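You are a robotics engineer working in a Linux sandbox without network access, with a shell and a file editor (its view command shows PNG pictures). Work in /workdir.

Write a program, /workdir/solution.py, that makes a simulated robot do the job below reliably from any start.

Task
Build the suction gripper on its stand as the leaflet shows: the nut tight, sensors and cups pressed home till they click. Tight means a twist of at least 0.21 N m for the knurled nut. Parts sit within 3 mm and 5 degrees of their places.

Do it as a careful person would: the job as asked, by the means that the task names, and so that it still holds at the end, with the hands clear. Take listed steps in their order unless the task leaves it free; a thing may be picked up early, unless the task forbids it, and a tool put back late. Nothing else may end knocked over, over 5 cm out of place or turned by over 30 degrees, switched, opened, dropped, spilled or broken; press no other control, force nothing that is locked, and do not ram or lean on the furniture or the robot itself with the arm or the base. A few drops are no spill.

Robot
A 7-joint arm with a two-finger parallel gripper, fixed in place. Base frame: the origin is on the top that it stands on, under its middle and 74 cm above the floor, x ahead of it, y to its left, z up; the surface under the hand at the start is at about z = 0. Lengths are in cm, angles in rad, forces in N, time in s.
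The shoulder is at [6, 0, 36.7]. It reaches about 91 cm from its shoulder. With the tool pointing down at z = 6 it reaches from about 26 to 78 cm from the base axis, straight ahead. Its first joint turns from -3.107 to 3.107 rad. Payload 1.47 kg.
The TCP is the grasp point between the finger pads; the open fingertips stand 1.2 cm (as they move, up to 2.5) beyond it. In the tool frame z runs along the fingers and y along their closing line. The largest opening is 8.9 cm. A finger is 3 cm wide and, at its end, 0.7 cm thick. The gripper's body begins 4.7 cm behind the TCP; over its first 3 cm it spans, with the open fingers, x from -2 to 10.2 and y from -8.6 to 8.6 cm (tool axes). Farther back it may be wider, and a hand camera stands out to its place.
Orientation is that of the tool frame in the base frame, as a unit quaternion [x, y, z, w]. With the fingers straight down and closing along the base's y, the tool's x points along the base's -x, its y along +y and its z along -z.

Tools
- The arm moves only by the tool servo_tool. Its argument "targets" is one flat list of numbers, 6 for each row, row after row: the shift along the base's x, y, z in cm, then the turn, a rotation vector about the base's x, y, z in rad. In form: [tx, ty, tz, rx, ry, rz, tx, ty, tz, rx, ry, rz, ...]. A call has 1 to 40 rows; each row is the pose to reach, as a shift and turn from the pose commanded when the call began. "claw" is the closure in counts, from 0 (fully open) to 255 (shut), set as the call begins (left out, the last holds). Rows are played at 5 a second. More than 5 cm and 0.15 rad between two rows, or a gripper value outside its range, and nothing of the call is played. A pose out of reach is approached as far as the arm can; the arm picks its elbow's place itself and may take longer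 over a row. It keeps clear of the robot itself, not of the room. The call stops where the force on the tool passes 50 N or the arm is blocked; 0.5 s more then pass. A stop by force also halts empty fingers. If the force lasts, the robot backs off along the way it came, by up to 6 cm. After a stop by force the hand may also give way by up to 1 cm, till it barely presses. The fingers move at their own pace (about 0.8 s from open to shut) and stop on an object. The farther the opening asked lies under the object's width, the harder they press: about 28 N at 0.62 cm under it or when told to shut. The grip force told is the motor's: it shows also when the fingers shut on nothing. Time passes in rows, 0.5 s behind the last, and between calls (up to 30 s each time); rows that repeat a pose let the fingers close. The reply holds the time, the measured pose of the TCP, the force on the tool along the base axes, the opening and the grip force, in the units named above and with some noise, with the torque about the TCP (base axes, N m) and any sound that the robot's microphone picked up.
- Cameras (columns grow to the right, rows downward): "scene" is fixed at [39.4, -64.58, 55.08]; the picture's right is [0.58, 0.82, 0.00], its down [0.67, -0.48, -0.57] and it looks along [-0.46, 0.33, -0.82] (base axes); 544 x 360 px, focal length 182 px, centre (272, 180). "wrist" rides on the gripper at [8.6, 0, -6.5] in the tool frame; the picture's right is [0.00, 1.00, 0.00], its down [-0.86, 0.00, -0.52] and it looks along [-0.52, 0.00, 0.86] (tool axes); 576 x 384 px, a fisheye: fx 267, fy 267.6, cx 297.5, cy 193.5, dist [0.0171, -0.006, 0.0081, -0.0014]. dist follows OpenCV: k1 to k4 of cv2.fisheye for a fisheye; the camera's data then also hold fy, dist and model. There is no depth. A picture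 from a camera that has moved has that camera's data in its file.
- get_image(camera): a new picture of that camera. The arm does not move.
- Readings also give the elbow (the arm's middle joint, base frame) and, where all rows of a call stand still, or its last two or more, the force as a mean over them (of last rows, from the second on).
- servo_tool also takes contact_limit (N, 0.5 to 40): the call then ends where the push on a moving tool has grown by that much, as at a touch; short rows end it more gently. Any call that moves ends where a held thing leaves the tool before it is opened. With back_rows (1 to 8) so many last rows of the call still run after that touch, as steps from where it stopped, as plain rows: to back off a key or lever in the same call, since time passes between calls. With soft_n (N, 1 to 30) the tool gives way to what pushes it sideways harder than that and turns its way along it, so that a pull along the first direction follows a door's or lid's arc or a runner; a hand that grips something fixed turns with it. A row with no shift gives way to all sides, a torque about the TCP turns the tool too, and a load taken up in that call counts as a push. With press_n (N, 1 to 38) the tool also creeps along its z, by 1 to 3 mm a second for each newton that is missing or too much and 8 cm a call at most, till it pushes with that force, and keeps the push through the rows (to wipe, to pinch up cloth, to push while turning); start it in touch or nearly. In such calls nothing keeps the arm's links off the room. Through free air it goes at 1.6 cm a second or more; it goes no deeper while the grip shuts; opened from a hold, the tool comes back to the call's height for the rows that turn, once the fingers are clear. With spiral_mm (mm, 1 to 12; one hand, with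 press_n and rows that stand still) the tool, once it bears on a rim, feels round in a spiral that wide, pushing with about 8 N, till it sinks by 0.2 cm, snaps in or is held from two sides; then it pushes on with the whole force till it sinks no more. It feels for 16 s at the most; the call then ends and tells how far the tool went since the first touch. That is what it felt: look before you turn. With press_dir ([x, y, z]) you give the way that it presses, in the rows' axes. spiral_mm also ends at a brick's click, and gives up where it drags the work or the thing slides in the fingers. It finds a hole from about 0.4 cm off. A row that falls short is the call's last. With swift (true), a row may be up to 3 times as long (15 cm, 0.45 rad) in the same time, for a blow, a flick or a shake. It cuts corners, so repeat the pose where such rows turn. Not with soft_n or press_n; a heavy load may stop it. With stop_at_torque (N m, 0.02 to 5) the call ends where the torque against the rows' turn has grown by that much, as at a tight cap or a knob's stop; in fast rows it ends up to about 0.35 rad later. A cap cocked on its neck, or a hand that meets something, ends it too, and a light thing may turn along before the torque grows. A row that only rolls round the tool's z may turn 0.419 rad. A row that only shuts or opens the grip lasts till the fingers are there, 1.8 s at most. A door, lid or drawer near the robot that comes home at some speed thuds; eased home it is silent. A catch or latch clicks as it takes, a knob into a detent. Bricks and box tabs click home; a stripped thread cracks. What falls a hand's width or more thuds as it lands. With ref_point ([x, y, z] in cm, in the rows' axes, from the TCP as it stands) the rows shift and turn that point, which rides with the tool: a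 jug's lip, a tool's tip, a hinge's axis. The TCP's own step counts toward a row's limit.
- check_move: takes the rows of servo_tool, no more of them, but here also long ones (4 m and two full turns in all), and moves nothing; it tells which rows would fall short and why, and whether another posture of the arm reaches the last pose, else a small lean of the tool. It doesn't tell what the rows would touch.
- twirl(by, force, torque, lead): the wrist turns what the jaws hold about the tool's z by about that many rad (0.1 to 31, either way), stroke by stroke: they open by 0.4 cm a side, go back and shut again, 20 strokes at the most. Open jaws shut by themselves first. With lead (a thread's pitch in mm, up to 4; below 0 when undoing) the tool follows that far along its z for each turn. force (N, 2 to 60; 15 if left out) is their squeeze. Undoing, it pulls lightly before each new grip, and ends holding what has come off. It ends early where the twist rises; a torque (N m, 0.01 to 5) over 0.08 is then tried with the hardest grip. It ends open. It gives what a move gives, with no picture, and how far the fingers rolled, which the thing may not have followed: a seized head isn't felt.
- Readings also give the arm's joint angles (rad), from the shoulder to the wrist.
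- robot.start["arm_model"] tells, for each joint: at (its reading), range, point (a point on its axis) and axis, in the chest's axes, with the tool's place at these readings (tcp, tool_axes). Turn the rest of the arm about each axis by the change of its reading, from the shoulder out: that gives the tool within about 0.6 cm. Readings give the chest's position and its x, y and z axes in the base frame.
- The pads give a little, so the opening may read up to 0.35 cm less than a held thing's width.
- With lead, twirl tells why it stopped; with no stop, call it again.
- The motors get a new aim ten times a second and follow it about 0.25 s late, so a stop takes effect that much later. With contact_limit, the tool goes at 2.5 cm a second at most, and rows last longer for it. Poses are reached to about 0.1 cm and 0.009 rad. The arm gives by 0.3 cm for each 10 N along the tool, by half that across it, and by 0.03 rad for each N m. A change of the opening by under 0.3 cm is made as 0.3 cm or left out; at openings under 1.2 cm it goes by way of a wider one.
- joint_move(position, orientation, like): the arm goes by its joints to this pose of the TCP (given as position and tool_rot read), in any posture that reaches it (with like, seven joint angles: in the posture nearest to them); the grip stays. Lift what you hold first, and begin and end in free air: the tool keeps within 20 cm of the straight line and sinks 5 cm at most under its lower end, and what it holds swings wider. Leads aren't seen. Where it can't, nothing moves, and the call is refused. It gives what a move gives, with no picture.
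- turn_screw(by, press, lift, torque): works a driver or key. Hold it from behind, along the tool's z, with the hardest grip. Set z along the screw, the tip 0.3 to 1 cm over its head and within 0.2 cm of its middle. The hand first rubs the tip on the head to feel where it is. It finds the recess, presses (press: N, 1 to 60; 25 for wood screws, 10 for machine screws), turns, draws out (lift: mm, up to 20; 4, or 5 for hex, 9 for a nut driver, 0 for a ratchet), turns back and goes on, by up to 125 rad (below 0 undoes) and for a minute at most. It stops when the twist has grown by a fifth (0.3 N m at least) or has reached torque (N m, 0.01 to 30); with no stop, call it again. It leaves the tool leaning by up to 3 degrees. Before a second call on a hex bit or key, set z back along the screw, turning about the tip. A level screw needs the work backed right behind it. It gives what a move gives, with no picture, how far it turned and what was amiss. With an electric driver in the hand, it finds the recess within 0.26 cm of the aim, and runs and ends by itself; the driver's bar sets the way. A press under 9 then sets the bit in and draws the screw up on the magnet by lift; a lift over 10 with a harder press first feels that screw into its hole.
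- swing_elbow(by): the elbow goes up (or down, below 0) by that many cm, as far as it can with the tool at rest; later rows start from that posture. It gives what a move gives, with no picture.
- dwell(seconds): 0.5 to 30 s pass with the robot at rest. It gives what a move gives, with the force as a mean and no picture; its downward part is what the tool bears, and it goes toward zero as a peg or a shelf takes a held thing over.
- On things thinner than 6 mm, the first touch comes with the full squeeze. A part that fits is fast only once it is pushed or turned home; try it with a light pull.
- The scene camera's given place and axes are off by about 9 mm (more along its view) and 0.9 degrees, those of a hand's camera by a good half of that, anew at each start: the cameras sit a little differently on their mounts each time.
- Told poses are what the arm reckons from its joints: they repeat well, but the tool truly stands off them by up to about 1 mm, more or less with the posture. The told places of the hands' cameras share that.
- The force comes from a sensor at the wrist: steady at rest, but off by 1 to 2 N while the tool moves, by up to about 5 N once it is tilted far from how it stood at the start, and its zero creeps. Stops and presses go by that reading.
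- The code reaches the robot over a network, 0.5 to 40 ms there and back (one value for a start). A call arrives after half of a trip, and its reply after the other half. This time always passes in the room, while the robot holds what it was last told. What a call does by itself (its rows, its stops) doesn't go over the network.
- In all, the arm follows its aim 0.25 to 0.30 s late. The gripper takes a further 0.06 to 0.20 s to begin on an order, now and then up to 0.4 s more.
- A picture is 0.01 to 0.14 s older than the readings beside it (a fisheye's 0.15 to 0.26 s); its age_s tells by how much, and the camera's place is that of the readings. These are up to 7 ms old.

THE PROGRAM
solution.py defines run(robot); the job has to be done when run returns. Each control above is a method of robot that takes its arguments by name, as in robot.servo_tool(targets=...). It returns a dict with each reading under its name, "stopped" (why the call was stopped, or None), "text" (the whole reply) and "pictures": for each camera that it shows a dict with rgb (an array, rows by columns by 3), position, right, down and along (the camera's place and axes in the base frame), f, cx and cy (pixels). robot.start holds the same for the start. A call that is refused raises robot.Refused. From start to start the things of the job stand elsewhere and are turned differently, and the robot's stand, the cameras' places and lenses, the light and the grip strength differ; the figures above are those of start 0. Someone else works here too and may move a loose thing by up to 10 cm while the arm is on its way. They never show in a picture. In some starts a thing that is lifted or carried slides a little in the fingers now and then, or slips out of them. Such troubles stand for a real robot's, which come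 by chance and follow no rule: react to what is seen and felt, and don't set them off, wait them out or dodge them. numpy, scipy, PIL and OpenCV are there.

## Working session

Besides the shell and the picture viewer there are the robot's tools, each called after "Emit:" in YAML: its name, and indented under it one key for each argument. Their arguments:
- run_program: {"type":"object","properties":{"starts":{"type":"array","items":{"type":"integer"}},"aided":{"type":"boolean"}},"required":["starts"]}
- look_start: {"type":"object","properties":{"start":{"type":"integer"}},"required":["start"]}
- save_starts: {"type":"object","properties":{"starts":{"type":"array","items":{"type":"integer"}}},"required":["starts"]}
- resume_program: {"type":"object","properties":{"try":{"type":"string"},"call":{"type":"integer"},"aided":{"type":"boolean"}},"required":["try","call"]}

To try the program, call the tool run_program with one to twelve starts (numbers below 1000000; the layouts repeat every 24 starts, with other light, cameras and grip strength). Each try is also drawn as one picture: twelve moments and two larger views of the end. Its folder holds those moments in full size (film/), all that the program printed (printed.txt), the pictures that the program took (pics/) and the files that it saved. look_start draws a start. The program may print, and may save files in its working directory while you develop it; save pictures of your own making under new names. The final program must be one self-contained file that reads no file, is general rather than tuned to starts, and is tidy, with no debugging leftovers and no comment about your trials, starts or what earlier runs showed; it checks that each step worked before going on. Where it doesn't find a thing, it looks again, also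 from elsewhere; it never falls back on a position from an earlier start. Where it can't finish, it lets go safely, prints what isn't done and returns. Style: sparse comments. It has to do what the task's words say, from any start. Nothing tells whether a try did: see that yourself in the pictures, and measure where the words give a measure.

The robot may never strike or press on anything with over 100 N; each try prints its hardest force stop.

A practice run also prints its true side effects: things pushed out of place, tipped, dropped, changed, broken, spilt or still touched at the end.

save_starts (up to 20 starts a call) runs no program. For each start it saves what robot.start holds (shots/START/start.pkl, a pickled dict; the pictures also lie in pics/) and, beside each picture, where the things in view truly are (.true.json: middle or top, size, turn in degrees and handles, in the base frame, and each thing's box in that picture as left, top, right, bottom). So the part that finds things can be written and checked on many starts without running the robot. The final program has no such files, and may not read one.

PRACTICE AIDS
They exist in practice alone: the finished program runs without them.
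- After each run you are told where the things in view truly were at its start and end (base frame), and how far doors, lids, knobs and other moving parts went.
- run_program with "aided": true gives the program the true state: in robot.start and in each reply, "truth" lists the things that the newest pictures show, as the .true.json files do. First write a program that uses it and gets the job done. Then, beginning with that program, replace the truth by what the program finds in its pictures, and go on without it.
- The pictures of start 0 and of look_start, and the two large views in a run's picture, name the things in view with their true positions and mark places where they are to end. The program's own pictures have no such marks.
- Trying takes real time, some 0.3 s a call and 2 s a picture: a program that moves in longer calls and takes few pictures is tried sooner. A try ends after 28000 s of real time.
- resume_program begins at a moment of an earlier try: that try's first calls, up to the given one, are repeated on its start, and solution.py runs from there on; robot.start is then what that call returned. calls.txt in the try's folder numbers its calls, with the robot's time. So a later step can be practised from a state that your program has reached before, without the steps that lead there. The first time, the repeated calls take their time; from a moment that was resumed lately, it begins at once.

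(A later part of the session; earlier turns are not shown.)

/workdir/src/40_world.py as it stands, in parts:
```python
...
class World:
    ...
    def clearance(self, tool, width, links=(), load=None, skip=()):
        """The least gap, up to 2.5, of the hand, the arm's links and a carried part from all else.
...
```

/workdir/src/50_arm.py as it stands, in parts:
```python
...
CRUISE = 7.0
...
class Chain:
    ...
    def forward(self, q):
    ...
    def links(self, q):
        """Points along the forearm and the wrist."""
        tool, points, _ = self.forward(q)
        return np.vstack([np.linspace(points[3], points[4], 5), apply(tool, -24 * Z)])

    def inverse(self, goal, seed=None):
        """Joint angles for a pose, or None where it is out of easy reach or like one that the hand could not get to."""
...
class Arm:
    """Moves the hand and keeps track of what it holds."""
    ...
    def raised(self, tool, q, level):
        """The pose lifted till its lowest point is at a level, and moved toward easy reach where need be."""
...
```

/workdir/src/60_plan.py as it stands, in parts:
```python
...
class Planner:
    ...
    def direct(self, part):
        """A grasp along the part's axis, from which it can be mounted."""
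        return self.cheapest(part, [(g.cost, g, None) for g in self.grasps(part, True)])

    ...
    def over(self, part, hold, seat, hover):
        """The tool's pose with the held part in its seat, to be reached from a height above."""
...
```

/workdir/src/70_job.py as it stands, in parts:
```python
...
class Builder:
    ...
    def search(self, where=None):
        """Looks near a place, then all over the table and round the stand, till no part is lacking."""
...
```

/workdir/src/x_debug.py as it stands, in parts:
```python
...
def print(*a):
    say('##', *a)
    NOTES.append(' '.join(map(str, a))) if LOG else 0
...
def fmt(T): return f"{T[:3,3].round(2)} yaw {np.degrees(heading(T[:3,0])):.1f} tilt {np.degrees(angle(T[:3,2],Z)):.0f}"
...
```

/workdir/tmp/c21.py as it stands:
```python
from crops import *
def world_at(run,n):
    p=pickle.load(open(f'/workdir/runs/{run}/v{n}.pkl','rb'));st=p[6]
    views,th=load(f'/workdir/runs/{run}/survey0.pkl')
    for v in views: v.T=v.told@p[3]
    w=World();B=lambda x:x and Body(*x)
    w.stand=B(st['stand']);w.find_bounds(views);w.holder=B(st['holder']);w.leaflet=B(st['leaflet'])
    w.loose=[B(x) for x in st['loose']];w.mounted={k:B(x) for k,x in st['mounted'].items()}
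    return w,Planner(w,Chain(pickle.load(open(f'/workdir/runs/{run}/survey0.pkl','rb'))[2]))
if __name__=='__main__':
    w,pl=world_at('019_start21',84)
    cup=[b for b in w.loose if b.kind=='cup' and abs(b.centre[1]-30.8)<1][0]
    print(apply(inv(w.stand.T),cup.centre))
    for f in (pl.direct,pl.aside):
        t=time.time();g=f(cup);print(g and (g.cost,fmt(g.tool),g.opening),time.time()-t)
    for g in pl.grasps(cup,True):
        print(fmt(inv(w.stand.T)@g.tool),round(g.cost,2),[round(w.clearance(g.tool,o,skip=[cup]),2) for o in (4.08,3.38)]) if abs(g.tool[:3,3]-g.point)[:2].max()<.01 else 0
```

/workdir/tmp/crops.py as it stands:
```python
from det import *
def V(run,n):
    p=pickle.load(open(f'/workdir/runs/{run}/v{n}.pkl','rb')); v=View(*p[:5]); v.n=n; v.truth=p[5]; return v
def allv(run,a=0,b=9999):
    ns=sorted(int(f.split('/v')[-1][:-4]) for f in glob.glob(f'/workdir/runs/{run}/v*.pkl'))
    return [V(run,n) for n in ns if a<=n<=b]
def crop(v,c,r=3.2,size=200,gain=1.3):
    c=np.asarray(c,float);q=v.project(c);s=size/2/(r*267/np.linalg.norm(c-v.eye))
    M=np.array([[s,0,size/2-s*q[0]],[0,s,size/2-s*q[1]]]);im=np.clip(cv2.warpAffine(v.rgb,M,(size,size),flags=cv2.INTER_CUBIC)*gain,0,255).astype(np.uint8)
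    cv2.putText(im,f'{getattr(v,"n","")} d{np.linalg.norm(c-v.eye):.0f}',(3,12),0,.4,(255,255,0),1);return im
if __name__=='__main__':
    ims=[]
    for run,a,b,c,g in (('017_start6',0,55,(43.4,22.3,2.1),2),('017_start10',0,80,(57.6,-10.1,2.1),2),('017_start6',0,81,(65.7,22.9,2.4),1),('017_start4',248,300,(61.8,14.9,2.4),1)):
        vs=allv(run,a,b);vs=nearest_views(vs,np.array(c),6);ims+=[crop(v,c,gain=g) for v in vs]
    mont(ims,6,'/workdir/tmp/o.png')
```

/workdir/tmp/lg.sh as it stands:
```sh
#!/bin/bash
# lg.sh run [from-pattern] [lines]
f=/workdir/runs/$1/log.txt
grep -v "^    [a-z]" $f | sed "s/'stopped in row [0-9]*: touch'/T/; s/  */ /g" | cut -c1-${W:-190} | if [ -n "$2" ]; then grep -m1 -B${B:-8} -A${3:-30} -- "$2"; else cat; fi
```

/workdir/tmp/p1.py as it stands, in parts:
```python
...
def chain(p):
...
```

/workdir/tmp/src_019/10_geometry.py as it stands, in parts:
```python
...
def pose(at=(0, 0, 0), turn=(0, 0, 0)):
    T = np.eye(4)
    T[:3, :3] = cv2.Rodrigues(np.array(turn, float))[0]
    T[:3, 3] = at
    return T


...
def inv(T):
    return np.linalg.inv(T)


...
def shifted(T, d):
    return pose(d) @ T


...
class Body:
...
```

```bash
cd /workdir && grep -n "no clear way" runs/024_start38/log.txt | head -3; W=200 B=10 tmp/lg.sh 024_start38 "no clear way" 16; cat > tmp/stub.py <<'E'
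from c21 import *
def stub(w,ch,tool,width,held=None,hold=None,q=None):
    a=Arm.__new__(Arm);a.world,a.chain,a.tool,a.width,a.held,a.hold,a.cruise=w,ch,tool,width,held,hold,CRUISE
    a.q=ch.inverse(tool) if q is None else q
    if held: held.T=tool@hold
    return a
def who(a,T,q=None):
    w=a.world;out=[]
    allb=w.things+w.walls
    load=a.held and Body(a.held.kind,T@a.hold)
    for b in allb:
        g=w.clearance(T,a.width,() if q is None else a.chain.links(q),load,[x for x in allb if x is not b])
        if g<1.5: out.append((b.kind,round(g,2)))
    return out
E
cat > tmp/c36.py <<'E'
from stub import *
w,pl=world_at('024_start36',241)
ch=pl.chain
g=[b for b in w.loose if b.kind=='guide'][0]
gr=pl.direct(g);
for flip in (0,1):
  F=pose(turn=np.pi*Z*flip)
  hold=inv(gr.tool@F)@g.T
  if g in w.loose: w.loose.remove(g)
  T0=g.T
  a=stub(w,ch,gr.way[-1]@F,3.6,g,hold)
  car=[b for b in w.mounted.values() if b.kind=='carrier'][0]
  goal=shifted(pl.over(g,hold,car.T@pose((0,0,2.4)),6),6*Z);q=ch.inverse(goal);print(a.q.round(2),q.round(2))
  for level in (0,9,12,16,20,25,30):
    (A,qa),(B,qb)=a.raised(a.tool,a.q,level),a.raised(goal,q,level)
    print(level,fmt(A),fmt(B))
    print('  up',[who(a,shifted(a.tool,f*(A-a.tool)[:3,3])) for f in (.25,.5,.75)])
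    print('  ac',[who(a,ch.forward(x)[0],x) for x in np.linspace(qa,qb,8)])
  g.T=T0
E
cd tmp && python c36.py
```

```text
459:## there is no clear way; trying again
460:## there is no clear way; trying again
461:## there is no clear way; trying again
 |666 1219.7 [27.41, -3.54, 14.79] F [-1.3, 0.2, 2.5] w 2.51 [T]
 sink short -0.00 off [-0.01 0.08]
 |669 1222.5 [27.52, -3.49, 14.6] F [-6.0, -0.9, 18.0] w 2.51 ['heard: snap']
 press True [-6. -0.9 18. ] 14.6
 confirm cup [-0.01 0.02 -0. ] score 0.85 110
 mounted@673 [27.41 -3.42 12.04] yaw -89.7 tilt 0 score 0.85 110 err [ 0.1 -0. 0.2] T0
 take cup [ 47.46 -42.47 2.45] yaw 180.0 tilt 180 by [ 46.72 -41.7 3. ] yaw -45.7 tilt 123 open 4.1 cost 9.82 legs 2 [35.46 36.09 2.97] yaw 50.8 tilt 160
 seen@677 [ 47.39 -42.41 2.45] yaw 180.0 tilt 180 score 0.97 100 err [-0. 0.1 0.3] T180
 width 2.05 point [-0.91 0.06 1.87]
 learn@681 [ 0.01 -0.07 0.01] 0.62 52 err [-0.1 0.2 0.2] T179
## there is no clear way; trying again
## there is no clear way; trying again
## there is no clear way; trying again
## there is no clear way; trying again
## there is no clear way; trying again
## there is no clear way; trying again
## there is no clear way; trying again
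## there is no clear way; trying again
## there is no clear way; trying again
 hold@694 w 2.05 firm [ 0. 0.03 -0.04] [-0. -0.1 0. ] 0.96 52 slid [ 0. 0.03 -0.04] [-0. -0.1 0. ] 0.96 52 err [0.3 0. 0.2] T90 
 |696 1273.3 [33.01, -39.62, 2.98] F [-1.4, 0.2, 0.3] w 2.05 [T]
 |697 1274.3 [33.03, -39.62, 2.97] F [-1.1, 0.2, 0.2] w 2.05 [T]
 put down short -0.07
 put@700 [ 32.04 -39.15 0.84] yaw -99.7 tilt 77 score 0.88 99 err [ 0.1 0.1 -0. ] T77
 take cup [ 32.04 -39.15 0.84] yaw -99.7 tilt 77 by [ 29.84 -38.24 2.98] yaw 157.7 tilt 163 open 4.1 cost 2.51 legs 2 [33.62 33.84 2.8 ] yaw 50.8 tilt 120
 posture [ 0.32 0.03 -0.32 -0.03 0.17 0.09 -0.11] [-0.97 0.33 0. 2.44 0.94 0.2 1.65]
 seen@706 [ 32.23 -39.21 0.86] yaw -99.2 tilt 77 score 0.82 110 err [ 0.2 -0. 0. ] T77
[ 0.3  -0.17  0.    3.1   0.    0.21  1.38] [-1.01  0.02  0.    2.53  0.    0.59  0.57]
0 [27.54  6.63  9.85] yaw -62.1 tilt 180 [ 26.54 -33.02  17.13] yaw -90.8 tilt 180
  up [[], [], []]
  ac [[], [], [], [], [], [('stem', np.float64(-0.35))], [('stem', np.float64(0.83))], []]
9 [27.54  6.63 11.55] yaw -62.1 tilt 180 [ 26.54 -33.02  17.13] yaw -90.8 tilt 180
  up [[], [], []]
  ac [[], [], [], [], [], [('stem', np.float64(0.52))], [('stem', np.float64(1.29))], []]
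12 [27.54  6.63 14.55] yaw -62.1 tilt 180 [ 26.54 -33.02  17.13] yaw -90.8 tilt 180
  up [[], [], []]
  ac [[], [], [], [], [], [], [], []]
16 [27.54  6.63 18.55] yaw -62.1 tilt 180 [ 26.54 -33.02  18.55] yaw -90.8 tilt 180
  up [[], [], []]
  ac [[], [], [], [], [], [], [], []]
20 [27.54  6.63 22.55] yaw -62.1 tilt 180 [ 26.54 -33.02  22.55] yaw -90.8 tilt 180
  up [[], [], []]
  ac [[], [], [], [], [], [], [], []]
25 [27.54  6.63 27.55] yaw -62.1 tilt 180 [ 26.54 -33.02  27.55] yaw -90.8 tilt 180
  up [[], [], []]
  ac [[], [], [], [], [], [], [], []]
30 [27.54  6.63 32.55] yaw -62.1 tilt 180 [ 26.54 -33.02  32.55] yaw -90.8 tilt 180
  up [[], [], []]
  ac [[], [], [], [], [], [], [], []]
[ 0.3  -0.17  0.    3.1   0.    0.21 -1.76] [-1.01  0.02  0.    2.53  0.    0.59  0.57]
0 [27.54  6.63  9.85] yaw 117.9 tilt 180 [ 26.54 -33.02  17.13] yaw -90.8 tilt 180
  up [[], [], []]
  ac [[], [], [], [], [], [], [('stem', np.float64(0.83))], []]
9 [27.54  6.63 11.55] yaw 117.9 tilt 180 [ 26.54 -33.02  17.13] yaw -90.8 tilt 180
  up [[], [], []]
  ac [[], [], [], [], [], [], [('stem', np.float64(1.29))], []]
12 [27.54  6.63 14.55] yaw 117.9 tilt 180 [ 26.54 -33.02  17.13] yaw -90.8 tilt 180
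  up [[], [], []]
  ac [[], [], [], [], [], [], [], []]
16 [27.54  6.63 18.55] yaw 117.9 tilt 180 [ 26.54 -33.02  18.55] yaw -90.8 tilt 180
  up [[], [], []]
  ac [[], [], [], [], [], [], [], []]
20 [27.54  6.63 22.55] yaw 117.9 tilt 180 [ 26.54 -33.02  22.55] yaw -90.8 tilt 180
  up [[], [], []]
  ac [[], [], [], [], [], [], [], []]
25 [27.54  6.63 27.55] yaw 117.9 tilt 180 [ 26.54 -33.02  27.55] yaw -90.8 tilt 180
  up [[], [], []]
  ac [[], [], [], [], [], [], [], []]
30 [27.54  6.63 32.55] yaw 117.9 tilt 180 [ 26.54 -33.02  32.55] yaw -90.8 tilt 180
  up [[], [], []]
  ac [[], [], [], [], [], [], [], []]
```

```bash
cd /workdir && cat > solution.py <<'E'
def run(robot):
    s = robot.start
    print(s['joint angles'], s['position'], s['tool_rot'], s['width'])
E
sed -n 679,696p runs/024_start38/calls.txt
```

```text
679 1237.7 s servo_tool
680 1238.9 s servo_tool
681 1238.9 s get_image
682 1240.6 s servo_tool
683 1242.2 s servo_tool
684 1245.0 s servo_tool
685 1247.7 s servo_tool
686 1250.3 s servo_tool
687 1252.7 s servo_tool
688 1255.3 s servo_tool
689 1258.0 s servo_tool
690 1260.6 s servo_tool
691 1263.4 s servo_tool
692 1268.0 s servo_tool
693 1269.1 s servo_tool
694 1269.2 s get_image
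695 1270.1 s servo_tool
696 1273.3 s servo_tool
```

Emit:
resume_program:
  try: "024_start36"
  call: 249
  aided: true

```text
start 36: the program ran to its end; ended at 387 s after 0 calls; force stops 0; side effects: vg guide is still touched; picture: runs/025_start36/film.png
truly, at the start (base frame, cm): carrier frame middle [32.1, -14.3, 1.2], turned 103.0 degrees; guide frame middle [23.7, 5.6, 0.5], turned -62.0 degrees; cup stem middle [17.5, -30.7, 3.2], turned 121.0 degrees; cup stem middle [18.9, -43.5, 3.2], turned 13.0 degrees; cup stem middle [44.3, -68.7, 3.2], turned 22.0 degrees; cup stem middle [40.7, -58.4, 3.2], turned -117.0 degrees; suction cup middle [19.9, -38.1, 1.1], turned 76.0 degrees; suction cup middle [17.6, -71.2, 1.1], turned -167.0 degrees; suction cup middle [24.5, -72.8, 1.1], turned -47.0 degrees; suction cup middle [27.1, -38.1, 2.1], turned 24.0 degrees; board sensor middle [38.7, -35.8, 2.0], turned 68.0 degrees; board sensor middle [-0.4, -60.0, 2.0], turned -152.0 degrees; knurled nut middle [13.2, -45.3, 0.8], turned 25.0 degrees; leaflet middle [52.4, -33.0, 13.3], turned -90.0 degrees
truly, at the end (base frame, cm): carrier frame middle [26.5, -33.0, 7.4], turned 89.0 degrees; guide frame middle [27.5, 6.8, 7.7], turned -62.0 degrees; cup stem middle [22.4, -27.5, 9.5], turned 100.0 degrees; cup stem middle [30.8, -27.5, 9.5], turned -3.0 degrees; cup stem middle [30.7, -38.6, 9.5], turned -6.0 degrees; cup stem middle [22.3, -38.4, 9.5], turned -147.0 degrees; suction cup middle [8.6, -54.0, 1.1], turned 150.0 degrees; suction cup middle [17.6, -71.2, 1.1], turned -167.0 degrees; suction cup middle [24.5, -72.8, 1.1], turned -47.0 degrees; suction cup middle [3.6, -45.1, 1.1], turned 8.0 degrees; board sensor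 middle [-0.4, -60.0, 2.0], turned -152.0 degrees; knurled nut middle [13.2, -45.3, 0.8], turned 25.0 degrees; lens kit case middle [27.5, 50.0, 1.4], turned -90.0 degrees
[1.237, 0.386, -1.187, 2.697, -2.232, -0.456, 0.311] [27.56, 6.62, 9.83] [0.517, 0.856, 0.0, 0.001] 3.6
```

Emit:
resume_program:
  try: "024_start38"
  call: 683
  aided: true

```text
start 38: the program ran to its end; ended at 1242 s after 0 calls; force stops 0; side effects: vg cup0 is still touched; picture: runs/026_start38/film.png
truly, at the start (base frame, cm): carrier frame middle [18.8, 14.3, 1.2], turned 8.0 degrees; guide frame middle [31.2, 39.9, 0.5], turned -129.0 degrees; cup stem middle [38.0, 5.4, 3.2], turned -21.0 degrees; cup stem middle [18.5, -25.0, 3.2], turned 81.0 degrees; cup stem middle [43.8, -23.1, 3.2], turned 74.0 degrees; cup stem middle [39.0, -3.7, 3.2], turned 175.0 degrees; suction cup middle [32.1, 7.1, 2.1], turned -154.0 degrees; suction cup middle [33.7, -2.7, 2.1], turned -152.0 degrees; suction cup middle [19.0, -33.8, 1.1], turned -9.0 degrees; suction cup middle [18.2, -20.0, 1.1], turned 63.0 degrees; board sensor middle [13.0, -14.2, 2.0], turned -32.0 degrees; board sensor middle [25.5, -33.4, 2.0], turned 129.0 degrees; knurled nut middle [34.7, -34.4, 0.8], turned 137.0 degrees; leaflet middle [54.4, 4.7, 13.3], turned -95.0 degrees
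truly, at the end (base frame, cm): carrier frame middle [31.5, 2.0, 7.4], turned 90.0 degrees; guide frame middle [31.5, 2.1, 9.1], turned -90.0 degrees; cup stem middle [35.7, -3.5, 9.4], turned 52.0 degrees; suction cup middle [47.5, -42.5, 10.2], turned -59.0 degrees; suction cup middle [27.3, -3.4, 12.9], turned -174.0 degrees; suction cup middle [35.7, 7.6, 12.9], turned -2.0 degrees; suction cup middle [27.3, 7.5, 12.9], turned 60.0 degrees; board sensor middle [31.5, -3.4, 10.4], turned -59.0 degrees; board sensor middle [31.5, 7.6, 10.4], turned 92.0 degrees; knurled nut middle [31.5, 2.0, 10.1], turned 84.0 degrees; parts holder middle [30.5, -21.0, 0.8], turned -90.0 degrees
[-0.78, 0.808, -0.024, 2.311, -0.012, -0.972, 0.023] [46.61, -41.69, 12.02] [0.81, -0.341, 0.44, 0.184] 2.05
```

```bash
cd /workdir && W=200 B=12 tmp/lg.sh 024_start33 "sensor slipped" 14
```

```text
 |271 532.7 [32.99, 26.48, 12.17] F [0.2, -0.1, -0.1] w 4.09 ['fingers rolled: 15.708', 'strokes: 6']
 |272 568.0 [33.07, 26.5, 11.98] F [-0.1, -0.2, 0.1] w 4.0 ['fingers rolled: 4.887', 'strokes: 4', 'stopped: the twist at the wrist rose to the torque asked for']
 |274 593.1 [33.02, 26.54, 12.19] F [-0.1, -0.3, 0.1] w 4.09 ['fingers rolled: 1.326', 'strokes: 4', 'stopped: the twist at the wrist rose to the torque asked for']
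 tight at -0.01
 confirm nut [ 0.14 -0.04 -0. ] score 0.86 64
 mounted@276 [33.12 26.53 9.36] yaw 1.0 tilt 0 score 0.86 64 err [0.1 0. 0. ] T0
 take sensor [58.82 41.68 -0.01] yaw 0.0 tilt 0 by [58.82 41.68 4.59] yaw 68.3 tilt 180 open 2.9 cost 0.08 legs 2 False
 posture [-0.25 0.04 0.4 -0.01 -0.4 0.04 0.2 ] [ 0.67 0.96 0. 1.21 0. 0.98 -0.52]
 seen@281 [58.81 41.69 -0.01] yaw 0.0 tilt 0 score 0.83 84 err [ 0.1 -0. -0. ] T0
 width 1.39 point [-0.05 -0.01 1.57]
 learn@285 [0.06 0.08 0. ] 0.33 34 err [ 0.1 0. -0. ] T1
 |288 614.7 [30.36, 29.17, 17.31] F [-0.3, 0.0, 0.3] w 0.0 ['heard: thud', 'stopped in row 11: the held thing left the tool; the commanded pose is now the measured one']
## the sensor slipped out; trying again
 posture [-0.38 -0.01 0.39 -0. 0.04 0. -0.03] [ 0.85 -0.06 0. 2.53 0. 0.68 1.03]
 posture [-0.35 -0. 0.35 -0. 0.03 0. -0.02] [ 0.88 -0.05 0. 2.51 0. 0.68 -0.25]
 posture [-0.31 -0.01 0.31 0. 0.04 -0. -0.03] [ 0.9 -0.08 0. 2.54 0. 0.68 -1.53]
world@299 stand [33.09 26.5 -0.01] yaw 0.0 tilt 0 mount [ 0.21 -0.01 -0.92] extent [-58. 60. -41. 37.] leaflet 0.89 lacking []
 take sensor [62.55 13.36 0. ] yaw 0.0 tilt 0 by [62.55 13.36 4.6 ] yaw 13.3 tilt 180 open 2.9 cost 0.00 legs 2 False
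 seen@303 [62.45 13.45 -0. ] yaw 0.0 tilt 0 score 0.80 85 err [ 0. 0. -0.] T0
 width 1.39 point [-0.01 0.02 1.59]
 learn@307 [ 0.1 -0.03 0. ] 0.30 32 err [ 0.1 0.1 -0. ] T1
 hold@312 w 1.39 firm [-0.01 0. 0.02] [ 0. -0.2 -0. ] 0.84 32 slid [-0.01 0. 0.02] [ 0. -0.2 -0. ] 0.84 32 err [ 0.1 0.1 -0.1] T1 
 base moved [ 0.03 -0.01 -0.02] -0.01 score 0.92 138
 |315 658.2 [27.5, 26.47, 13.16] F [-0.1, -0.5, 0.5] w 1.39 [T]
 |316 659.3 [27.46, 26.48, 13.17] F [-0.1, -0.3, 0.6] w 1.39 [T]
 sink short 0.18 off [0.02 0.04]
 |320 663.1 [27.53, 26.45, 13.02] F [-3.6, -7.4, 21.3] w 1.39 ['heard: snap']
```

View /workdir/runs/024_start33/film.png

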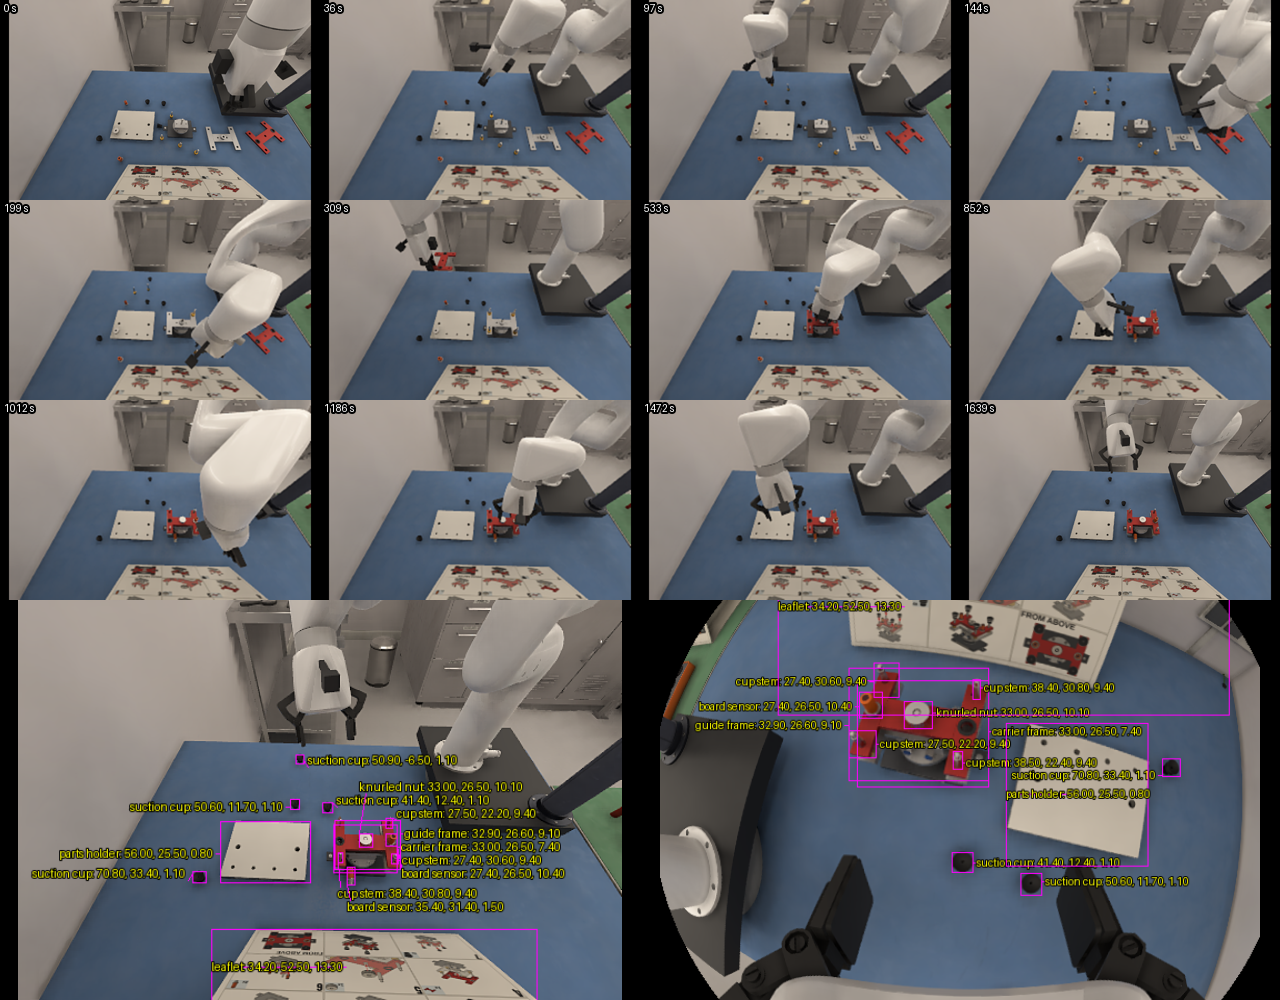

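```bash
cd /workdir && W=170 B=5 tmp/lg.sh 024_start39 "no carrier can" 8; echo ======; W=170 B=7 tmp/lg.sh 024_start40 "no stem can" 16; echo =====; W=200 B=13 tmp/lg.sh 024_start41 "does not click" 1;  echo =====; W=200 B=12 tmp/lg.sh 024_start42 "does not click" 1
```

```text
 hold@102 w 2.11 firm [-0.03 0. -0.02] [ 0. 0.1 -0. ] 0.92 46 slid [-0.03 0. -0.02] [ 0. 0.1 -0. ] 0.92 46 err [ 0.1 -0.1 -0. ] T1 
 |104 175.7 [-22.99, 34.61, 2.7] F [0.4, 0.1, 0.6] w 2.11 [T]
 |105 176.9 [-22.96, 34.61, 2.69] F [-0.2, -0.1, 0.7] w 2.11 [T]
 put down short -0.00
 put@108 [-22.72 34.74 -0.01] yaw 29.3 tilt 0 score 0.88 108 err [ 0.2 0.1 -0. ] T0
## no carrier can be gripped; trying again
 posture [-0.84 0. 0.84 -0. -0.01 0. 0.01] [1.56 0.01 0. 2.44 0. 0.69 1.01]
 posture [-0.83 0.01 0.82 -0. -0.03 0. 0.02] [ 1.59 0.02 0. 2.43 0. 0.69 -0.27]
 posture [-0.8 -0. 0.8 -0. 0.02 0. -0.01] [ 1.6 -0.01 0. 2.46 0. 0.69 -1.55]
world@122 stand [28.09 31.6 0. ] yaw 0.0 tilt 0 mount [ 0.64 -0.26 0.69] extent [-58. 60. -41. 37.] leaflet 0.88 lacking []
 take carrier [ 7.52 39.02 0.02] yaw 12.9 tilt 0 by [ 7.52 39.02 2.57] yaw 12.9 tilt 180 open 5.1 cost 0.20 legs 2 False
 posture [-0.35 0.02 0.31 -0.01 -0.22 0.02 0.16] [1.53 0.24 0. 2.54 0. 0.36 1.31]
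 seen@127 [ 7.44 38.96 -0. ] yaw 13.0 tilt 0 score 0.73 158 err [ 0. 0.1 -0. ] T0 Y13.0
 width 3.6 point [ 0. -0.03 1.86]
======
 |220 329.7 [66.21, 31.62, 15.83] F [-0.1, 0.2, -0.4] w 8.89 ['out of reach, approached as far as the arm can: row 1']
 elbow [-4. 4.8 -1. ] [-2.5 3. -0.3] 0.1 1.0
 posture [ 0.21 0.02 -0.31 0.03 0.25 -0.11 -0.1 ] [ 0.66 0.85 0. 1.4 -0.89 0.94 1.93]
 posture [-0.29 0.01 0.35 0.06 0.08 0.17 -0.22] [ 0.02 0.67 0. 1.9 -1.47 -0.36 1. ]
 elbow [ -0.8 -18.9 -11.6] [ 0.1 -9.5 -2.2] 0.12 1.8
 posture [-0.51 0.11 0.64 0.06 -0.64 -0.23 0.35] [ 0.04 0.74 0. 1.61 1.02 0.77 -1.92]
world@229 stand [37.91 21.41 0. ] yaw 0.3 tilt 0 mount [0.21 0.25 0.36] extent [-58. 60. -41. 37.] leaflet 0.89 lacking []
## no stem can be gripped; trying again
 |233 362.8 [65.77, 29.52, 15.78] F [-0.3, 0.2, -0.2] w 8.89 ['out of reach, approached as far as the arm can: row 1']
 elbow [-7.7 11.3 -3.9] [-2.7 4.5 -0.5] 0.16 1.7
 posture [ 0.32 0.03 -0.39 0.04 0.3 -0.18 -0.13] [ 0.52 0.67 0. 1.75 -1.25 0.46 1.8 ]
 posture [ 0.15 0.04 -0.29 -0.11 -0.72 -0.05 0.76] [ 0.3 0.62 0. 2.07 -0.26 -0.26 0.17]
 |240 373.4 [71.2, 17.2, 15.79] F [0.0, 0.3, -0.1] w 8.89 ['out of reach, approached as far as the arm can: row 1']
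 elbow [ 1.4 -17.5 -7.8] [ 0.8 -5.8 -0.7] 0.2 2.0
 posture [-0.34 0.04 0.42 0.04 -0.38 -0.17 0.19] [ 0.17 0.7 0. 1.69 1.17 0.55 -1.81]
world@242 stand [37.91 21.41 0. ] yaw 0.3 tilt 0 mount [0.21 0.25 0.36] extent [-58. 60. -41. 37.] leaflet 0.89 lacking []
 take stem [75.89 29.85 0.82] yaw 151.7 tilt 93 by [78.75 25.29 2.93] yaw -15.1 tilt 157 open 3.4 cost 14.97 legs 2 [ 58.32 -14.28 2.99] yaw -13.7 tilt 157
 |245 389.6 [78.75, 25.25, 10.27] F [-0.1, 0.8, -0.1] w 3.39 ['out of reach, approached as far as the arm can: row 1']
 elbow [-2.3 5.1 -1.6] [-0.8 1.8 -0.1] 0.05 1.3
 seen@247 [75.85 29.9 0.82] yaw 153.0 tilt 93 score 0.70 59 err [-0.1 0.1 -0. ] T97
 width 0.8 point [-1.2 0.08 2.07]
 learn@251 [ 0.01 -0.02 0.01] 0.11 7 err [ 1. 1.3 -0. ] T97
 posture [-0.11 -0. 0.03 0.02 -0.52 -0.02 0.43] [-0.2 0.51 0. 2.27 0.43 -0.04 -0.39]
 hold@255 w 0.8 firm [ 0.01 -0. 0.02] [ 0. 0.1 -0. ] 0.18 7 slid [-0.28 0. 0.72] [-0. 0.1 -0. ] 0.46 7 err [ 1.1 1.3 -0.1] T96 
=====
 take cup [ 68.2 -28.15 -0.07] yaw 0.0 tilt 0 by [ 68.2 -28.15 2.67] yaw -24.4 tilt 180 open 4.1 cost 0.00 legs 2 False
 seen@363 [ 68.16 -28.12 -0.07] yaw 0.0 tilt 0 score 0.91 106 err [ 0.1 0.1 -0.1] T0
 width 2.16 point [-0.04 0.04 1.15]
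 learn@367 [-0.11 -0.03 -0. ] 0.42 47 err [-0. 0.1 -0.1] T3
 hold@371 w 2.16 firm [0.03 0.02 0.05] [-0. 0. 0.] 0.94 49 slid [0.03 0.02 0.05] [-0. 0. 0.] 0.94 49 err [-0.1 0. -0.2] T3 
 base moved [-0. 0.01 0.01] -0.01 score 0.81 95
 |374 670.5 [48.66, -17.67, 15.16] F [0.1, -0.5, 0.3] w 2.52 [T]
 |375 671.6 [48.69, -17.69, 15.1] F [-0.6, -0.6, -0.1] w 2.52 [T]
 sink short 0.47 off [ 0.06 -0.07]
 |376 673.9 [48.68, -17.71, 14.62] F [-1.0, -0.4, 3.5] w 2.52 ['the tool went since the first touch: [-0.05, -0.01, -0.45]', 'stopped in row 3: it sank and bears again, or is held from two sides; the 
 |377 675.0 [48.69, -17.72, 14.63] F [-0.8, -0.3, 2.4] w 2.52 [T]
 sink short -0.00 off [ 0.06 -0.1 ]
 press False [-2.1 2.1 16.9] 12.5
## the cup does not click; trying again
 hold@399 w 2.64 firm [-0.04 -0. -0.08] [ 0. -0.1 0. ] 0.14 49 slid [ 0.03 0. -0.18] [-0. 0.1 0. ] 0.17 49 err [ 0.1 -0.1 -2. ] T4 
=====
 width 2.17 point [-0.07 -0.05 1.19]
 learn@376 [-0.05 0.16 0. ] 0.46 48 err [-0.2 0.2 -0.1] T4
 hold@381 w 2.55 firm [ 0. -0.01 -0.06] [ 0. -0.1 0. ] 0.70 47 slid [ 0. -0.01 -0.06] [ 0. -0.1 0. ] 0.70 47 err [-0.2 0.2 0. ] T4 
 base moved [ 0. 0.03 -0. ] 0.14 score 0.78 95
 |384 709.4 [27.27, -43.43, 15.33] F [-1.1, 1.4, -1.0] w 2.55 [T]
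 |385 710.4 [27.28, -43.43, 15.32] F [-1.2, 1.7, -0.7] w 2.55 [T]
 sink short 0.75 off [-0.04 -0.06]
 |386 713.6 [27.25, -43.52, 14.73] F [-1.3, 1.9, 1.2] w 2.55 ['the tool went since the first touch: [-0.06, 0.01, -0.55]', 'stopped in row 3: it sank and bears again, or is held from two sides; the co
 |387 714.8 [27.26, -43.52, 14.73] F [-1.5, 1.9, 1.2] w 2.55 [T]
 |388 715.9 [27.26, -43.52, 14.73] F [-1.4, 1.9, 1.2] w 2.55 [T]
 sink short 0.16 off [-0.06 -0.15]
 press False [-2. 1.5 15.2] 12.89
## the cup does not click; trying again
 hold@410 w 2.7 firm [ 0.02 -0. 0.04] [ 0. -0.1 0. ] 0.03 47 slid [-0.02 -0. -0.57] [-0. -0. 0.] 0.15 47 err [-0.1 -0.1 -2.2] T4 
```

```bash
cd /workdir && cat > tmp/cs2.py <<'E'
import glob,re
rows=[]
for f in sorted(glob.glob('/workdir/runs/02[0-9]*/log.txt'))+sorted(glob.glob('/workdir/runs/019*/log.txt')):
    kind=None
    for l in open(f):
        if l.startswith(' take'): kind=l.split()[1];rec=dict(run=f.split('/')[-2],sinks=[])
        if kind!='cup': continue
        if l.startswith('   width') and 'point' in l: rec['w']=l.split()[1];rec['pt']=l.split('point')[1].strip()
        if l.startswith('   learn'): rec['learn']=re.search(r'\[.*?\]',l).group(0);rec['T0']=l.split('T')[-1].strip()
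        if l.startswith('   hold'): m=re.search(r'T(\d+)',l);rec['T']=m and int(m.group(1))
        if l.startswith('   sink'): rec['sinks'].append(l.split()[2])
        if l.startswith('   press'): rec['ok']='True' in l;rec['F']=re.search(r'\[.*?\]',l).group(0);rows.append(rec);rec=dict(rec,sinks=[])
from collections import Counter
print(sorted(Counter((r.get('T'),r['ok']) for r in rows).items(),key=str))
for r in rows:
    if not r['ok'] or (r.get('T') or 0)>=3: print(r)
import numpy as np
F=np.array([float(r['F'].strip('[]').split()[-1]) for r in rows if r['ok']]);print(np.percentile(F,[0,5,25,50,75,95,100]))
E
python tmp/cs2.py | cut -c1-220
```

```text
[((0, False), 1), ((0, True), 30), ((1, False), 6), ((1, True), 51), ((11, False), 1), ((2, False), 2), ((2, True), 36), ((3, False), 4), ((3, True), 7), ((4, False), 2), ((4, True), 4), ((6, False), 2), ((7, False), 1),
{'run': '022_start12', 'sinks': ['0.24'], 'w': '2.11', 'pt': '[-0.04  0.02  1.12]', 'learn': '[-0.    0.05  0.  ]', 'T0': '2', 'T': 8, 'ok': False, 'F': '[-5.7  5.5 32.5]'}
{'run': '022_start12', 'sinks': ['0.17'], 'w': '2.11', 'pt': '[-0.01  0.07  1.16]', 'learn': '[ 0.   -0.01  0.  ]', 'T0': '3', 'T': 3, 'ok': True, 'F': '[-2.4  4.5 17.2]'}
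{'run': '022_start16', 'sinks': ['0.64', '0.13'], 'w': '2.11', 'pt': '[-0.01  0.04  1.09]', 'learn': '[-0.06 -0.02 -0.  ]', 'T0': '3', 'T': 3, 'ok': True, 'F': '[-5.  -2.6 12.8]'}
{'run': '022_start21', 'sinks': ['0.64', '0.02'], 'w': '2.13', 'pt': '[-0.    0.02  1.12]', 'learn': '[-0.1   0.07 -0.  ]', 'T0': '3', 'T': 3, 'ok': False, 'F': '[ 0.1  0.  13.1]'}
{'run': '022_start21', 'sinks': ['0.56', '0.07'], 'w': '2.16', 'pt': '[-0.07 -0.01  1.05]', 'learn': '[-0.15  0.07 -0.  ]', 'T0': '1', 'T': 1, 'ok': False, 'F': '[ 5.7  1.5 25. ]'}
{'run': '022_start9', 'sinks': ['0.65', '-0.02'], 'w': '2.16', 'pt': '[0.02 0.05 1.13]', 'learn': '[0.01 0.   0.  ]', 'T0': '1', 'T': 7, 'ok': True, 'F': '[-0.2 -5.5 15.2]'}
{'run': '023_start26', 'sinks': ['0.72', '0.14'], 'w': '2.16', 'pt': '[-0.02  0.02  1.05]', 'learn': '[-0.09  0.06 -0.  ]', 'T0': '2', 'T': 3, 'ok': True, 'F': '[-5.3 -6.1 20. ]'}
{'run': '023_start31', 'sinks': ['0.71', '0.16'], 'w': '2.12', 'pt': '[-0.   -0.02  1.17]', 'learn': '[-0.05  0.02  0.  ]', 'T0': '1', 'T': 1, 'ok': False, 'F': '[ 1.7 -1.6 30.9]'}
{'run': '023_start34', 'sinks': ['0.70', '0.14'], 'w': '2.12', 'pt': '[-0.    0.03  1.08]', 'learn': '[-0.01  0.03  0.  ]', 'T0': '3', 'T': 3, 'ok': True, 'F': '[-5.9  1.7 17.1]'}
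{'run': '024_start29', 'sinks': ['0.71', '0.09'], 'w': '2.11', 'pt': '[-0.06 -0.08  1.1 ]', 'learn': '[-0.09  0.08 -0.  ]', 'T0': '3', 'T': 3, 'ok': True, 'F': '[-5.1 -1.7 16.8]'}
{'run': '024_start29', 'sinks': ['0.74', '0.15'], 'w': '2.16', 'pt': '[0.02 0.02 1.08]', 'learn': '[-0.04  0.13  0.  ]', 'T0': '1', 'T': 1, 'ok': False, 'F': '[ 0.6 -0.5 16.3]'}
{'run': '024_start37', 'sinks': ['0.73', '0.13'], 'w': '2.12', 'pt': '[ 0.9  -0.06  1.12]', 'learn': '[-0.03 -0.    0.  ]', 'T0': '0', 'T': 11, 'ok': False, 'F': '[ -3.8 -11.   34.7]'}
{'run': '024_start37', 'sinks': ['0.62', '0.16'], 'w': '2.12', 'pt': '[-0.02  0.01  1.19]', 'learn': '[-0.04  0.03  0.  ]', 'T0': '1', 'T': 7, 'ok': True, 'F': '[-1.7 -8.4 18.4]'}
{'run': '024_start38', 'sinks': ['0.63', '-0.00'], 'w': '2.11', 'pt': '[-0.02  0.03  1.12]', 'learn': '[-0.15 -0.01 -0.01]', 'T0': '3', 'T': 3, 'ok': True, 'F': '[-6.  -0.9 18. ]'}
{'run': '024_start40', 'sinks': ['0.69', '0.04'], 'w': '2.13', 'pt': '[ 0.06 -0.07  1.15]', 'learn': '[-0.04 -0.02 -0.  ]', 'T0': '1', 'T': 4, 'ok': True, 'F': '[-4.  -4.1 13.9]'}
{'run': '024_start41', 'sinks': ['0.58', '0.05'], 'w': '2.11', 'pt': '[-0.   -0.01  1.14]', 'learn': '[-0.   -0.09 -0.  ]', 'T0': '2', 'T': 3, 'ok': True, 'F': '[-4.3  2.3 14.8]'}
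{'run': '024_start41', 'sinks': ['0.47', '-0.00'], 'w': '2.16', 'pt': '[-0.04  0.04  1.15]', 'learn': '[-0.11 -0.03 -0.  ]', 'T0': '3', 'T': 3, 'ok': False, 'F': '[-2.1  2.1 16.9]'}
{'run': '024_start41', 'sinks': ['0.48', '-0.23'], 'w': '2.11', 'pt': '[-0.01 -0.02  1.08]', 'learn': '[-0.08  0.01  0.  ]', 'T0': '2', 'T': 6, 'ok': False, 'F': '[ 3.4  6.5 23.6]'}
{'run': '024_start42', 'sinks': ['0.13'], 'w': '2.13', 'pt': '[ 0.02 -0.01  1.05]', 'learn': '[-0.    0.04 -0.  ]', 'T0': '4', 'T': 4, 'ok': True, 'F': '[-3.8  4.6 15.6]'}
{'run': '024_start42', 'sinks': ['0.75', '0.16'], 'w': '2.17', 'pt': '[-0.07 -0.05  1.19]', 'learn': '[-0.05  0.16  0.  ]', 'T0': '4', 'T': 4, 'ok': False, 'F': '[-2.   1.5 15.2]'}
{'run': '019_start12', 'sinks': ['-0.32'], 'w': '2.11', 'pt': '[ 0.04 -0.05  1.15]', 'learn': '[-0.06 -0.02  0.  ]', 'T0': '1', 'T': 1, 'ok': False, 'F': '[-6.5  8.  32.8]'}
{'run': '019_start12', 'sinks': ['-0.32'], 'w': '2.11', 'pt': '[-0.   -0.06  1.12]', 'learn': '[ 0.05 -0.01  0.  ]', 'T0': '1', 'T': 1, 'ok': False, 'F': '[-7.9  8.1 35.4]'}
{'run': '019_start12', 'sinks': ['-0.24'], 'w': '2.11', 'pt': '[0.04 0.07 1.09]', 'learn': '[-0.02  0.01  0.  ]', 'T0': '3', 'T': 4, 'ok': False, 'F': '[-4.2  3.9 31.6]'}
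{'run': '019_start12', 'sinks': ['-0.37'], 'w': '2.11', 'pt': '[-0.05 -0.06  1.13]', 'learn': '[ 0.03 -0.02  0.  ]', 'T0': '1', 'T': 7, 'ok': False, 'F': '[-5.7  5.  31.5]'}
{'run': '019_start12', 'sinks': ['-0.35'], 'w': '2.11', 'pt': '[ 0.   -0.04  1.12]', 'learn': '[-0.01  0.02  0.  ]', 'T0': '1', 'T': 6, 'ok': False, 'F': '[-4.6  4.3 31.6]'}
{'run': '019_start12', 'sinks': ['-0.25'], 'w': '2.11', 'pt': '[-0.06 -0.02  1.15]', 'learn': '[ 0.03 -0.    0.  ]', 'T0': '2', 'T': 2, 'ok': False, 'F': '[-5.9  7.8 33. ]'}
{'run': '019_start12', 'sinks': ['-0.26'], 'w': '2.11', 'pt': '[-0.    0.05  1.05]', 'learn': '[ 0.04 -0.06  0.  ]', 'T0': '1', 'T': 1, 'ok': False, 'F': '[-7.1  7.8 31.4]'}
{'run': '019_start12', 'sinks': ['-0.37'], 'w': '2.11', 'pt': '[-0.02 -0.    1.12]', 'learn': '[-0.02 -0.07  0.  ]', 'T0': '2', 'T': 2, 'ok': False, 'F': '[-8.   8.2 33.3]'}
{'run': '019_start12', 'sinks': ['-0.30'], 'w': '2.11', 'pt': '[-0.09  0.02  1.15]', 'learn': '[0.06 0.02 0.  ]', 'T0': '3', 'T': 3, 'ok': False, 'F': '[-6.9  7.6 34.3]'}
{'run': '019_start12', 'sinks': ['-0.32'], 'w': '2.11', 'pt': '[-0.01 -0.01  1.07]', 'learn': '[0.01 0.   0.  ]', 'T0': '2', 'T': 9, 'ok': False, 'F': '[-5.8 10.2 34.8]'}
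{'run': '019_start13', 'sinks': ['0.68', '0.18'], 'w': '2.17', 'pt': '[0.   0.02 1.2 ]', 'learn': '[-0.04 -0.03  0.  ]', 'T0': '2', 'T': 4, 'ok': True, 'F': '[-5.  -1.3 14.9]'}
{'run': '019_start15', 'sinks': ['0.77', '-0.34'], 'w': '2.11', 'pt': '[0.01 0.03 1.22]', 'learn': '[-0.    0.03  0.  ]', 'T0': '0', 'T': 8, 'ok': False, 'F': '[ -3.  -10.   32.7]'}
{'run': '019_start15', 'sinks': ['-0.27'], 'w': '2.11', 'pt': '[-0.05 -0.    1.12]', 'learn': '[0.03 0.01 0.  ]', 'T0': '0', 'T': 0, 'ok': False, 'F': '[-6.3 -7.3 24.2]'}
{'run': '019_start17', 'sinks': ['0.64', '0.13'], 'w': '2.16', 'pt': '[ 0.02 -0.01  1.1 ]', 'learn': '[-0.06 -0.03 -0.  ]', 'T0': '3', 'T': 3, 'ok': False, 'F': '[ 1.9 -1.  23.7]'}
{'run': '019_start17', 'sinks': ['0.72', '0.11'], 'w': '2.11', 'pt': '[0.01 0.02 1.13]', 'learn': '[-0.05  0.02  0.  ]', 'T0': '3', 'T': 4, 'ok': True, 'F': '[-4.8  3.  17.9]'}
[ 0.4   13.045 14.625 16.    17.875 20.    20.6  ]
```

```bash
cd /workdir && cat > solution.py <<'E'
import numpy as np
def run(robot):
    def show(tag):
        o = robot.get_image(camera='wrist')
        p = np.array(o['position'])
        c = [(t['name'][-4:], t['centre'], t['tilt']) for t in o['truth'] if t['name'] in ('suction cup', 'cup stem') and np.linalg.norm((t['centre'] - p)[:2]) < 2]
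        print(tag, o['position'], o['ft_force'], o['width'], o['grasp_force'], c)
    show('start')
    for k in range(5):
        o = robot.servo_tool(targets=[0, 0, -0.2, 0, 0, 0] * 2)
        print([l for l in o['text'].splitlines() if l.startswith('heard')])
        show(k)
    o = robot.servo_tool(targets=[0, 0, 0.3, 0, 0, 0] * 2)
    o = robot.servo_tool(targets=[0] * 6, claw=130)
    show('open')
    o = robot.servo_tool(targets=[0, 0, 2, 0, 0, 0, 0, 0, 4, 0, 0, 0])
    show('up')
E
```

```text
(no output)
```

Emit:
resume_program:
  try: "024_start41"
  call: 377
  aided: true

```text
start 41: the program crashed; ended at 675 s after 1 calls; force stops 0; side effects: vg cup3 is still touched; picture: runs/027_start41/film.png
truly, at the start (base frame, cm): carrier frame middle [24.0, -11.6, 1.2], turned -3.0 degrees; guide frame middle [15.6, -26.4, 0.5], turned 4.0 degrees; cup stem middle [49.4, -19.5, 3.2], turned -11.0 degrees; cup stem middle [83.5, -8.9, 3.2], turned -120.0 degrees; cup stem middle [63.5, -0.1, 3.2], turned -49.0 degrees; cup stem middle [51.3, -4.5, 3.2], turned 129.0 degrees; suction cup middle [62.1, -10.7, 2.7], turned -179.0 degrees; suction cup middle [78.2, -23.5, 1.1], turned 38.0 degrees; suction cup middle [40.4, -21.9, 1.1], turned 3.0 degrees; suction cup middle [68.1, -28.2, 1.1], turned 41.0 degrees; board sensor middle [49.3, -38.9, 2.0], turned 77.0 degrees; board sensor middle [71.9, -35.2, 2.0], turned -22.0 degrees; knurled nut middle [49.1, -28.9, 0.8], turned 169.0 degrees
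truly, at the end (base frame, cm): carrier frame middle [43.0, -13.5, 7.4], turned 0.0 degrees; guide frame middle [42.9, -13.5, 9.1], turned 0.0 degrees; cup stem middle [37.5, -17.7, 9.4], turned 12.0 degrees; cup stem middle [48.5, -9.3, 9.4], turned -124.0 degrees; cup stem middle [48.5, -17.7, 9.4], turned -54.0 degrees; cup stem middle [37.5, -9.2, 9.4], turned 146.0 degrees; suction cup middle [37.5, -17.7, 12.9], turned -168.0 degrees; suction cup middle [78.2, -23.5, 1.1], turned 38.0 degrees; suction cup middle [37.5, -9.2, 12.9], turned 51.0 degrees; suction cup middle [48.6, -17.7, 13.1], turned 65.0 degrees; board sensor middle [37.4, -13.5, 10.4], turned 122.0 degrees; board sensor middle [48.4, -13.5, 10.4], turned 7.0 degrees; knurled nut middle [43.0, -13.5, 10.1], turned 175.0 degrees; parts holder middle [66.0, -14.5, 0.8], turned 0.0 degrees; leaflet middle [44.9, 12.7, 13.3], turned 1.0 degrees
Traceback (most recent call last):
  File "solution.py", line 8, in run
    show('start')
    ~~~~^^^^^^^^^
  File "solution.py", line 5, in show
    p = np.array(o['position'])
                 ~^^^^^^^^^^^^
KeyError: 'position'
```

```bash
cd /workdir && python - <<'E'
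s=open('solution.py').read()
s=s.replace("        o = robot.get_image(camera='wrist')\n","        o = robot.dwell(seconds=0.5); o['truth'] = robot.get_image(camera='wrist')['truth']\n")
open('solution.py','w').write(s)
E
```

```text
(no output)
```

Emit:
resume_program:
  try: "024_start41"
  call: 377
  aided: true

```text
start 41: the program ran to its end; ended at 692 s after 24 calls; force stops 0; side effects: none; picture: runs/028_start41/film.png
truly, at the start (base frame, cm): carrier frame middle [24.0, -11.6, 1.2], turned -3.0 degrees; guide frame middle [15.6, -26.4, 0.5], turned 4.0 degrees; cup stem middle [49.4, -19.5, 3.2], turned -11.0 degrees; cup stem middle [83.5, -8.9, 3.2], turned -120.0 degrees; cup stem middle [63.5, -0.1, 3.2], turned -49.0 degrees; cup stem middle [51.3, -4.5, 3.2], turned 129.0 degrees; suction cup middle [62.1, -10.7, 2.7], turned -179.0 degrees; suction cup middle [78.2, -23.5, 1.1], turned 38.0 degrees; suction cup middle [40.4, -21.9, 1.1], turned 3.0 degrees; suction cup middle [68.1, -28.2, 1.1], turned 41.0 degrees; board sensor middle [49.3, -38.9, 2.0], turned 77.0 degrees; board sensor middle [71.9, -35.2, 2.0], turned -22.0 degrees; knurled nut middle [49.1, -28.9, 0.8], turned 169.0 degrees
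truly, at the end (base frame, cm): carrier frame middle [43.0, -13.5, 7.4], turned 0.0 degrees; guide frame middle [42.9, -13.5, 9.1], turned 0.0 degrees; cup stem middle [37.5, -17.7, 9.4], turned 12.0 degrees; cup stem middle [48.5, -9.3, 9.4], turned -124.0 degrees; cup stem middle [48.5, -17.7, 9.4], turned -54.0 degrees; suction cup middle [37.5, -17.7, 12.9], turned -168.0 degrees; suction cup middle [78.2, -23.5, 1.1], turned 38.0 degrees; suction cup middle [37.5, -9.2, 12.9], turned 51.0 degrees; suction cup middle [48.5, -17.8, 13.0], turned 65.0 degrees; board sensor middle [37.4, -13.5, 10.4], turned 122.0 degrees; board sensor middle [48.4, -13.5, 10.4], turned 7.0 degrees; knurled nut middle [43.0, -13.5, 10.1], turned 175.0 degrees; parts holder middle [66.0, -14.5, 0.8], turned 0.0 degrees; leaflet middle [44.9, 12.7, 13.3], turned 1.0 degrees
start [48.7, -17.73, 14.64] [-1.0, -0.3, 1.7] 2.52 25.7 [('stem', [48.5, -17.7, 9.4], 0), (' cup', [48.6, -17.7, 13.1], 6)]
[]
0 [48.73, -17.74, 14.63] [-1.6, 0.1, 4.8] 2.52 26.0 [('stem', [48.5, -17.7, 9.4], 0), (' cup', [48.6, -17.7, 13.1], 6)]
[]
1 [48.78, -17.74, 14.61] [-3.0, 0.9, 8.5] 2.52 26.5 [('stem', [48.5, -17.8, 9.4], 1), (' cup', [48.6, -17.8, 13.0], 6)]
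[]
2 [48.77, -17.75, 14.52] [-2.8, 0.5, 10.3] 2.52 25.1 [('stem', [48.5, -17.8, 9.4], 1), (' cup', [48.6, -17.8, 12.9], 6)]
[]
3 [48.81, -17.72, 14.45] [-3.5, 1.1, 12.7] 2.52 25.9 [('stem', [48.5, -17.8, 9.4], 1), (' cup', [48.7, -17.7, 12.9], 7)]
[]
4 [48.87, -17.75, 14.42] [-5.3, 1.6, 15.8] 2.52 25.7 [('stem', [48.5, -17.8, 9.4], 1), (' cup', [48.7, -17.8, 12.9], 8)]
open [48.79, -17.72, 14.65] [-0.2, -0.3, -0.1] 4.37 0.1 [('stem', [48.5, -17.7, 9.4], 0), (' cup', [48.5, -17.8, 13.0], 0)]
up [48.64, -17.74, 17.91] [-0.1, -0.8, -0.2] 4.37 0.1 [('stem', [48.5, -17.7, 9.4], 0), (' cup', [48.5, -17.8, 13.0], 0)]
```

```bash
cd /workdir && cat > solution.py <<'E'
import numpy as np
def run(robot):
    def show(tag):
        o = robot.dwell(seconds=0.5); o['truth'] = robot.get_image(camera='wrist')['truth']
        p = np.array(o['position'])
        c = [(t['name'][-4:], t['centre'], t['tilt']) for t in o['truth'] if t['name'] in ('suction cup', 'cup stem') and np.linalg.norm((t['centre'] - p)[:2]) < 2]
        print(tag, o['position'], o['ft_force'], o['width'], o['grasp_force'], c)
    o = robot.servo_tool(targets=[0] * 6, claw=130)
    show('open')
    o = robot.servo_tool(targets=[0, 0, 1.5, 0, 0, 0, -0.1, 0, 3, 0, 0, 0])
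    o = robot.servo_tool(targets=[0] * 6, claw=255)
    show('up')
    o = robot.servo_tool(targets=np.outer(np.arange(1, 9), [0, 0, -0.25, 0, 0, 0]).ravel().tolist(), contact_limit=4)
    show('touch')
    for k in range(8):
        o = robot.servo_tool(targets=[0, 0, -0.25, 0, 0, 0] * 2)
        h = [l for l in o['text'].splitlines() if l.startswith('heard')]
        print(h, o['ft_force'])
        show(k)
        if h or o['ft_force'][2] > 30: break
    o = robot.servo_tool(targets=[0, 0, 2, 0, 0, 0, 0, 0, 4, 0, 0, 0])
    show('up')
E
```

```text
(no output)
```

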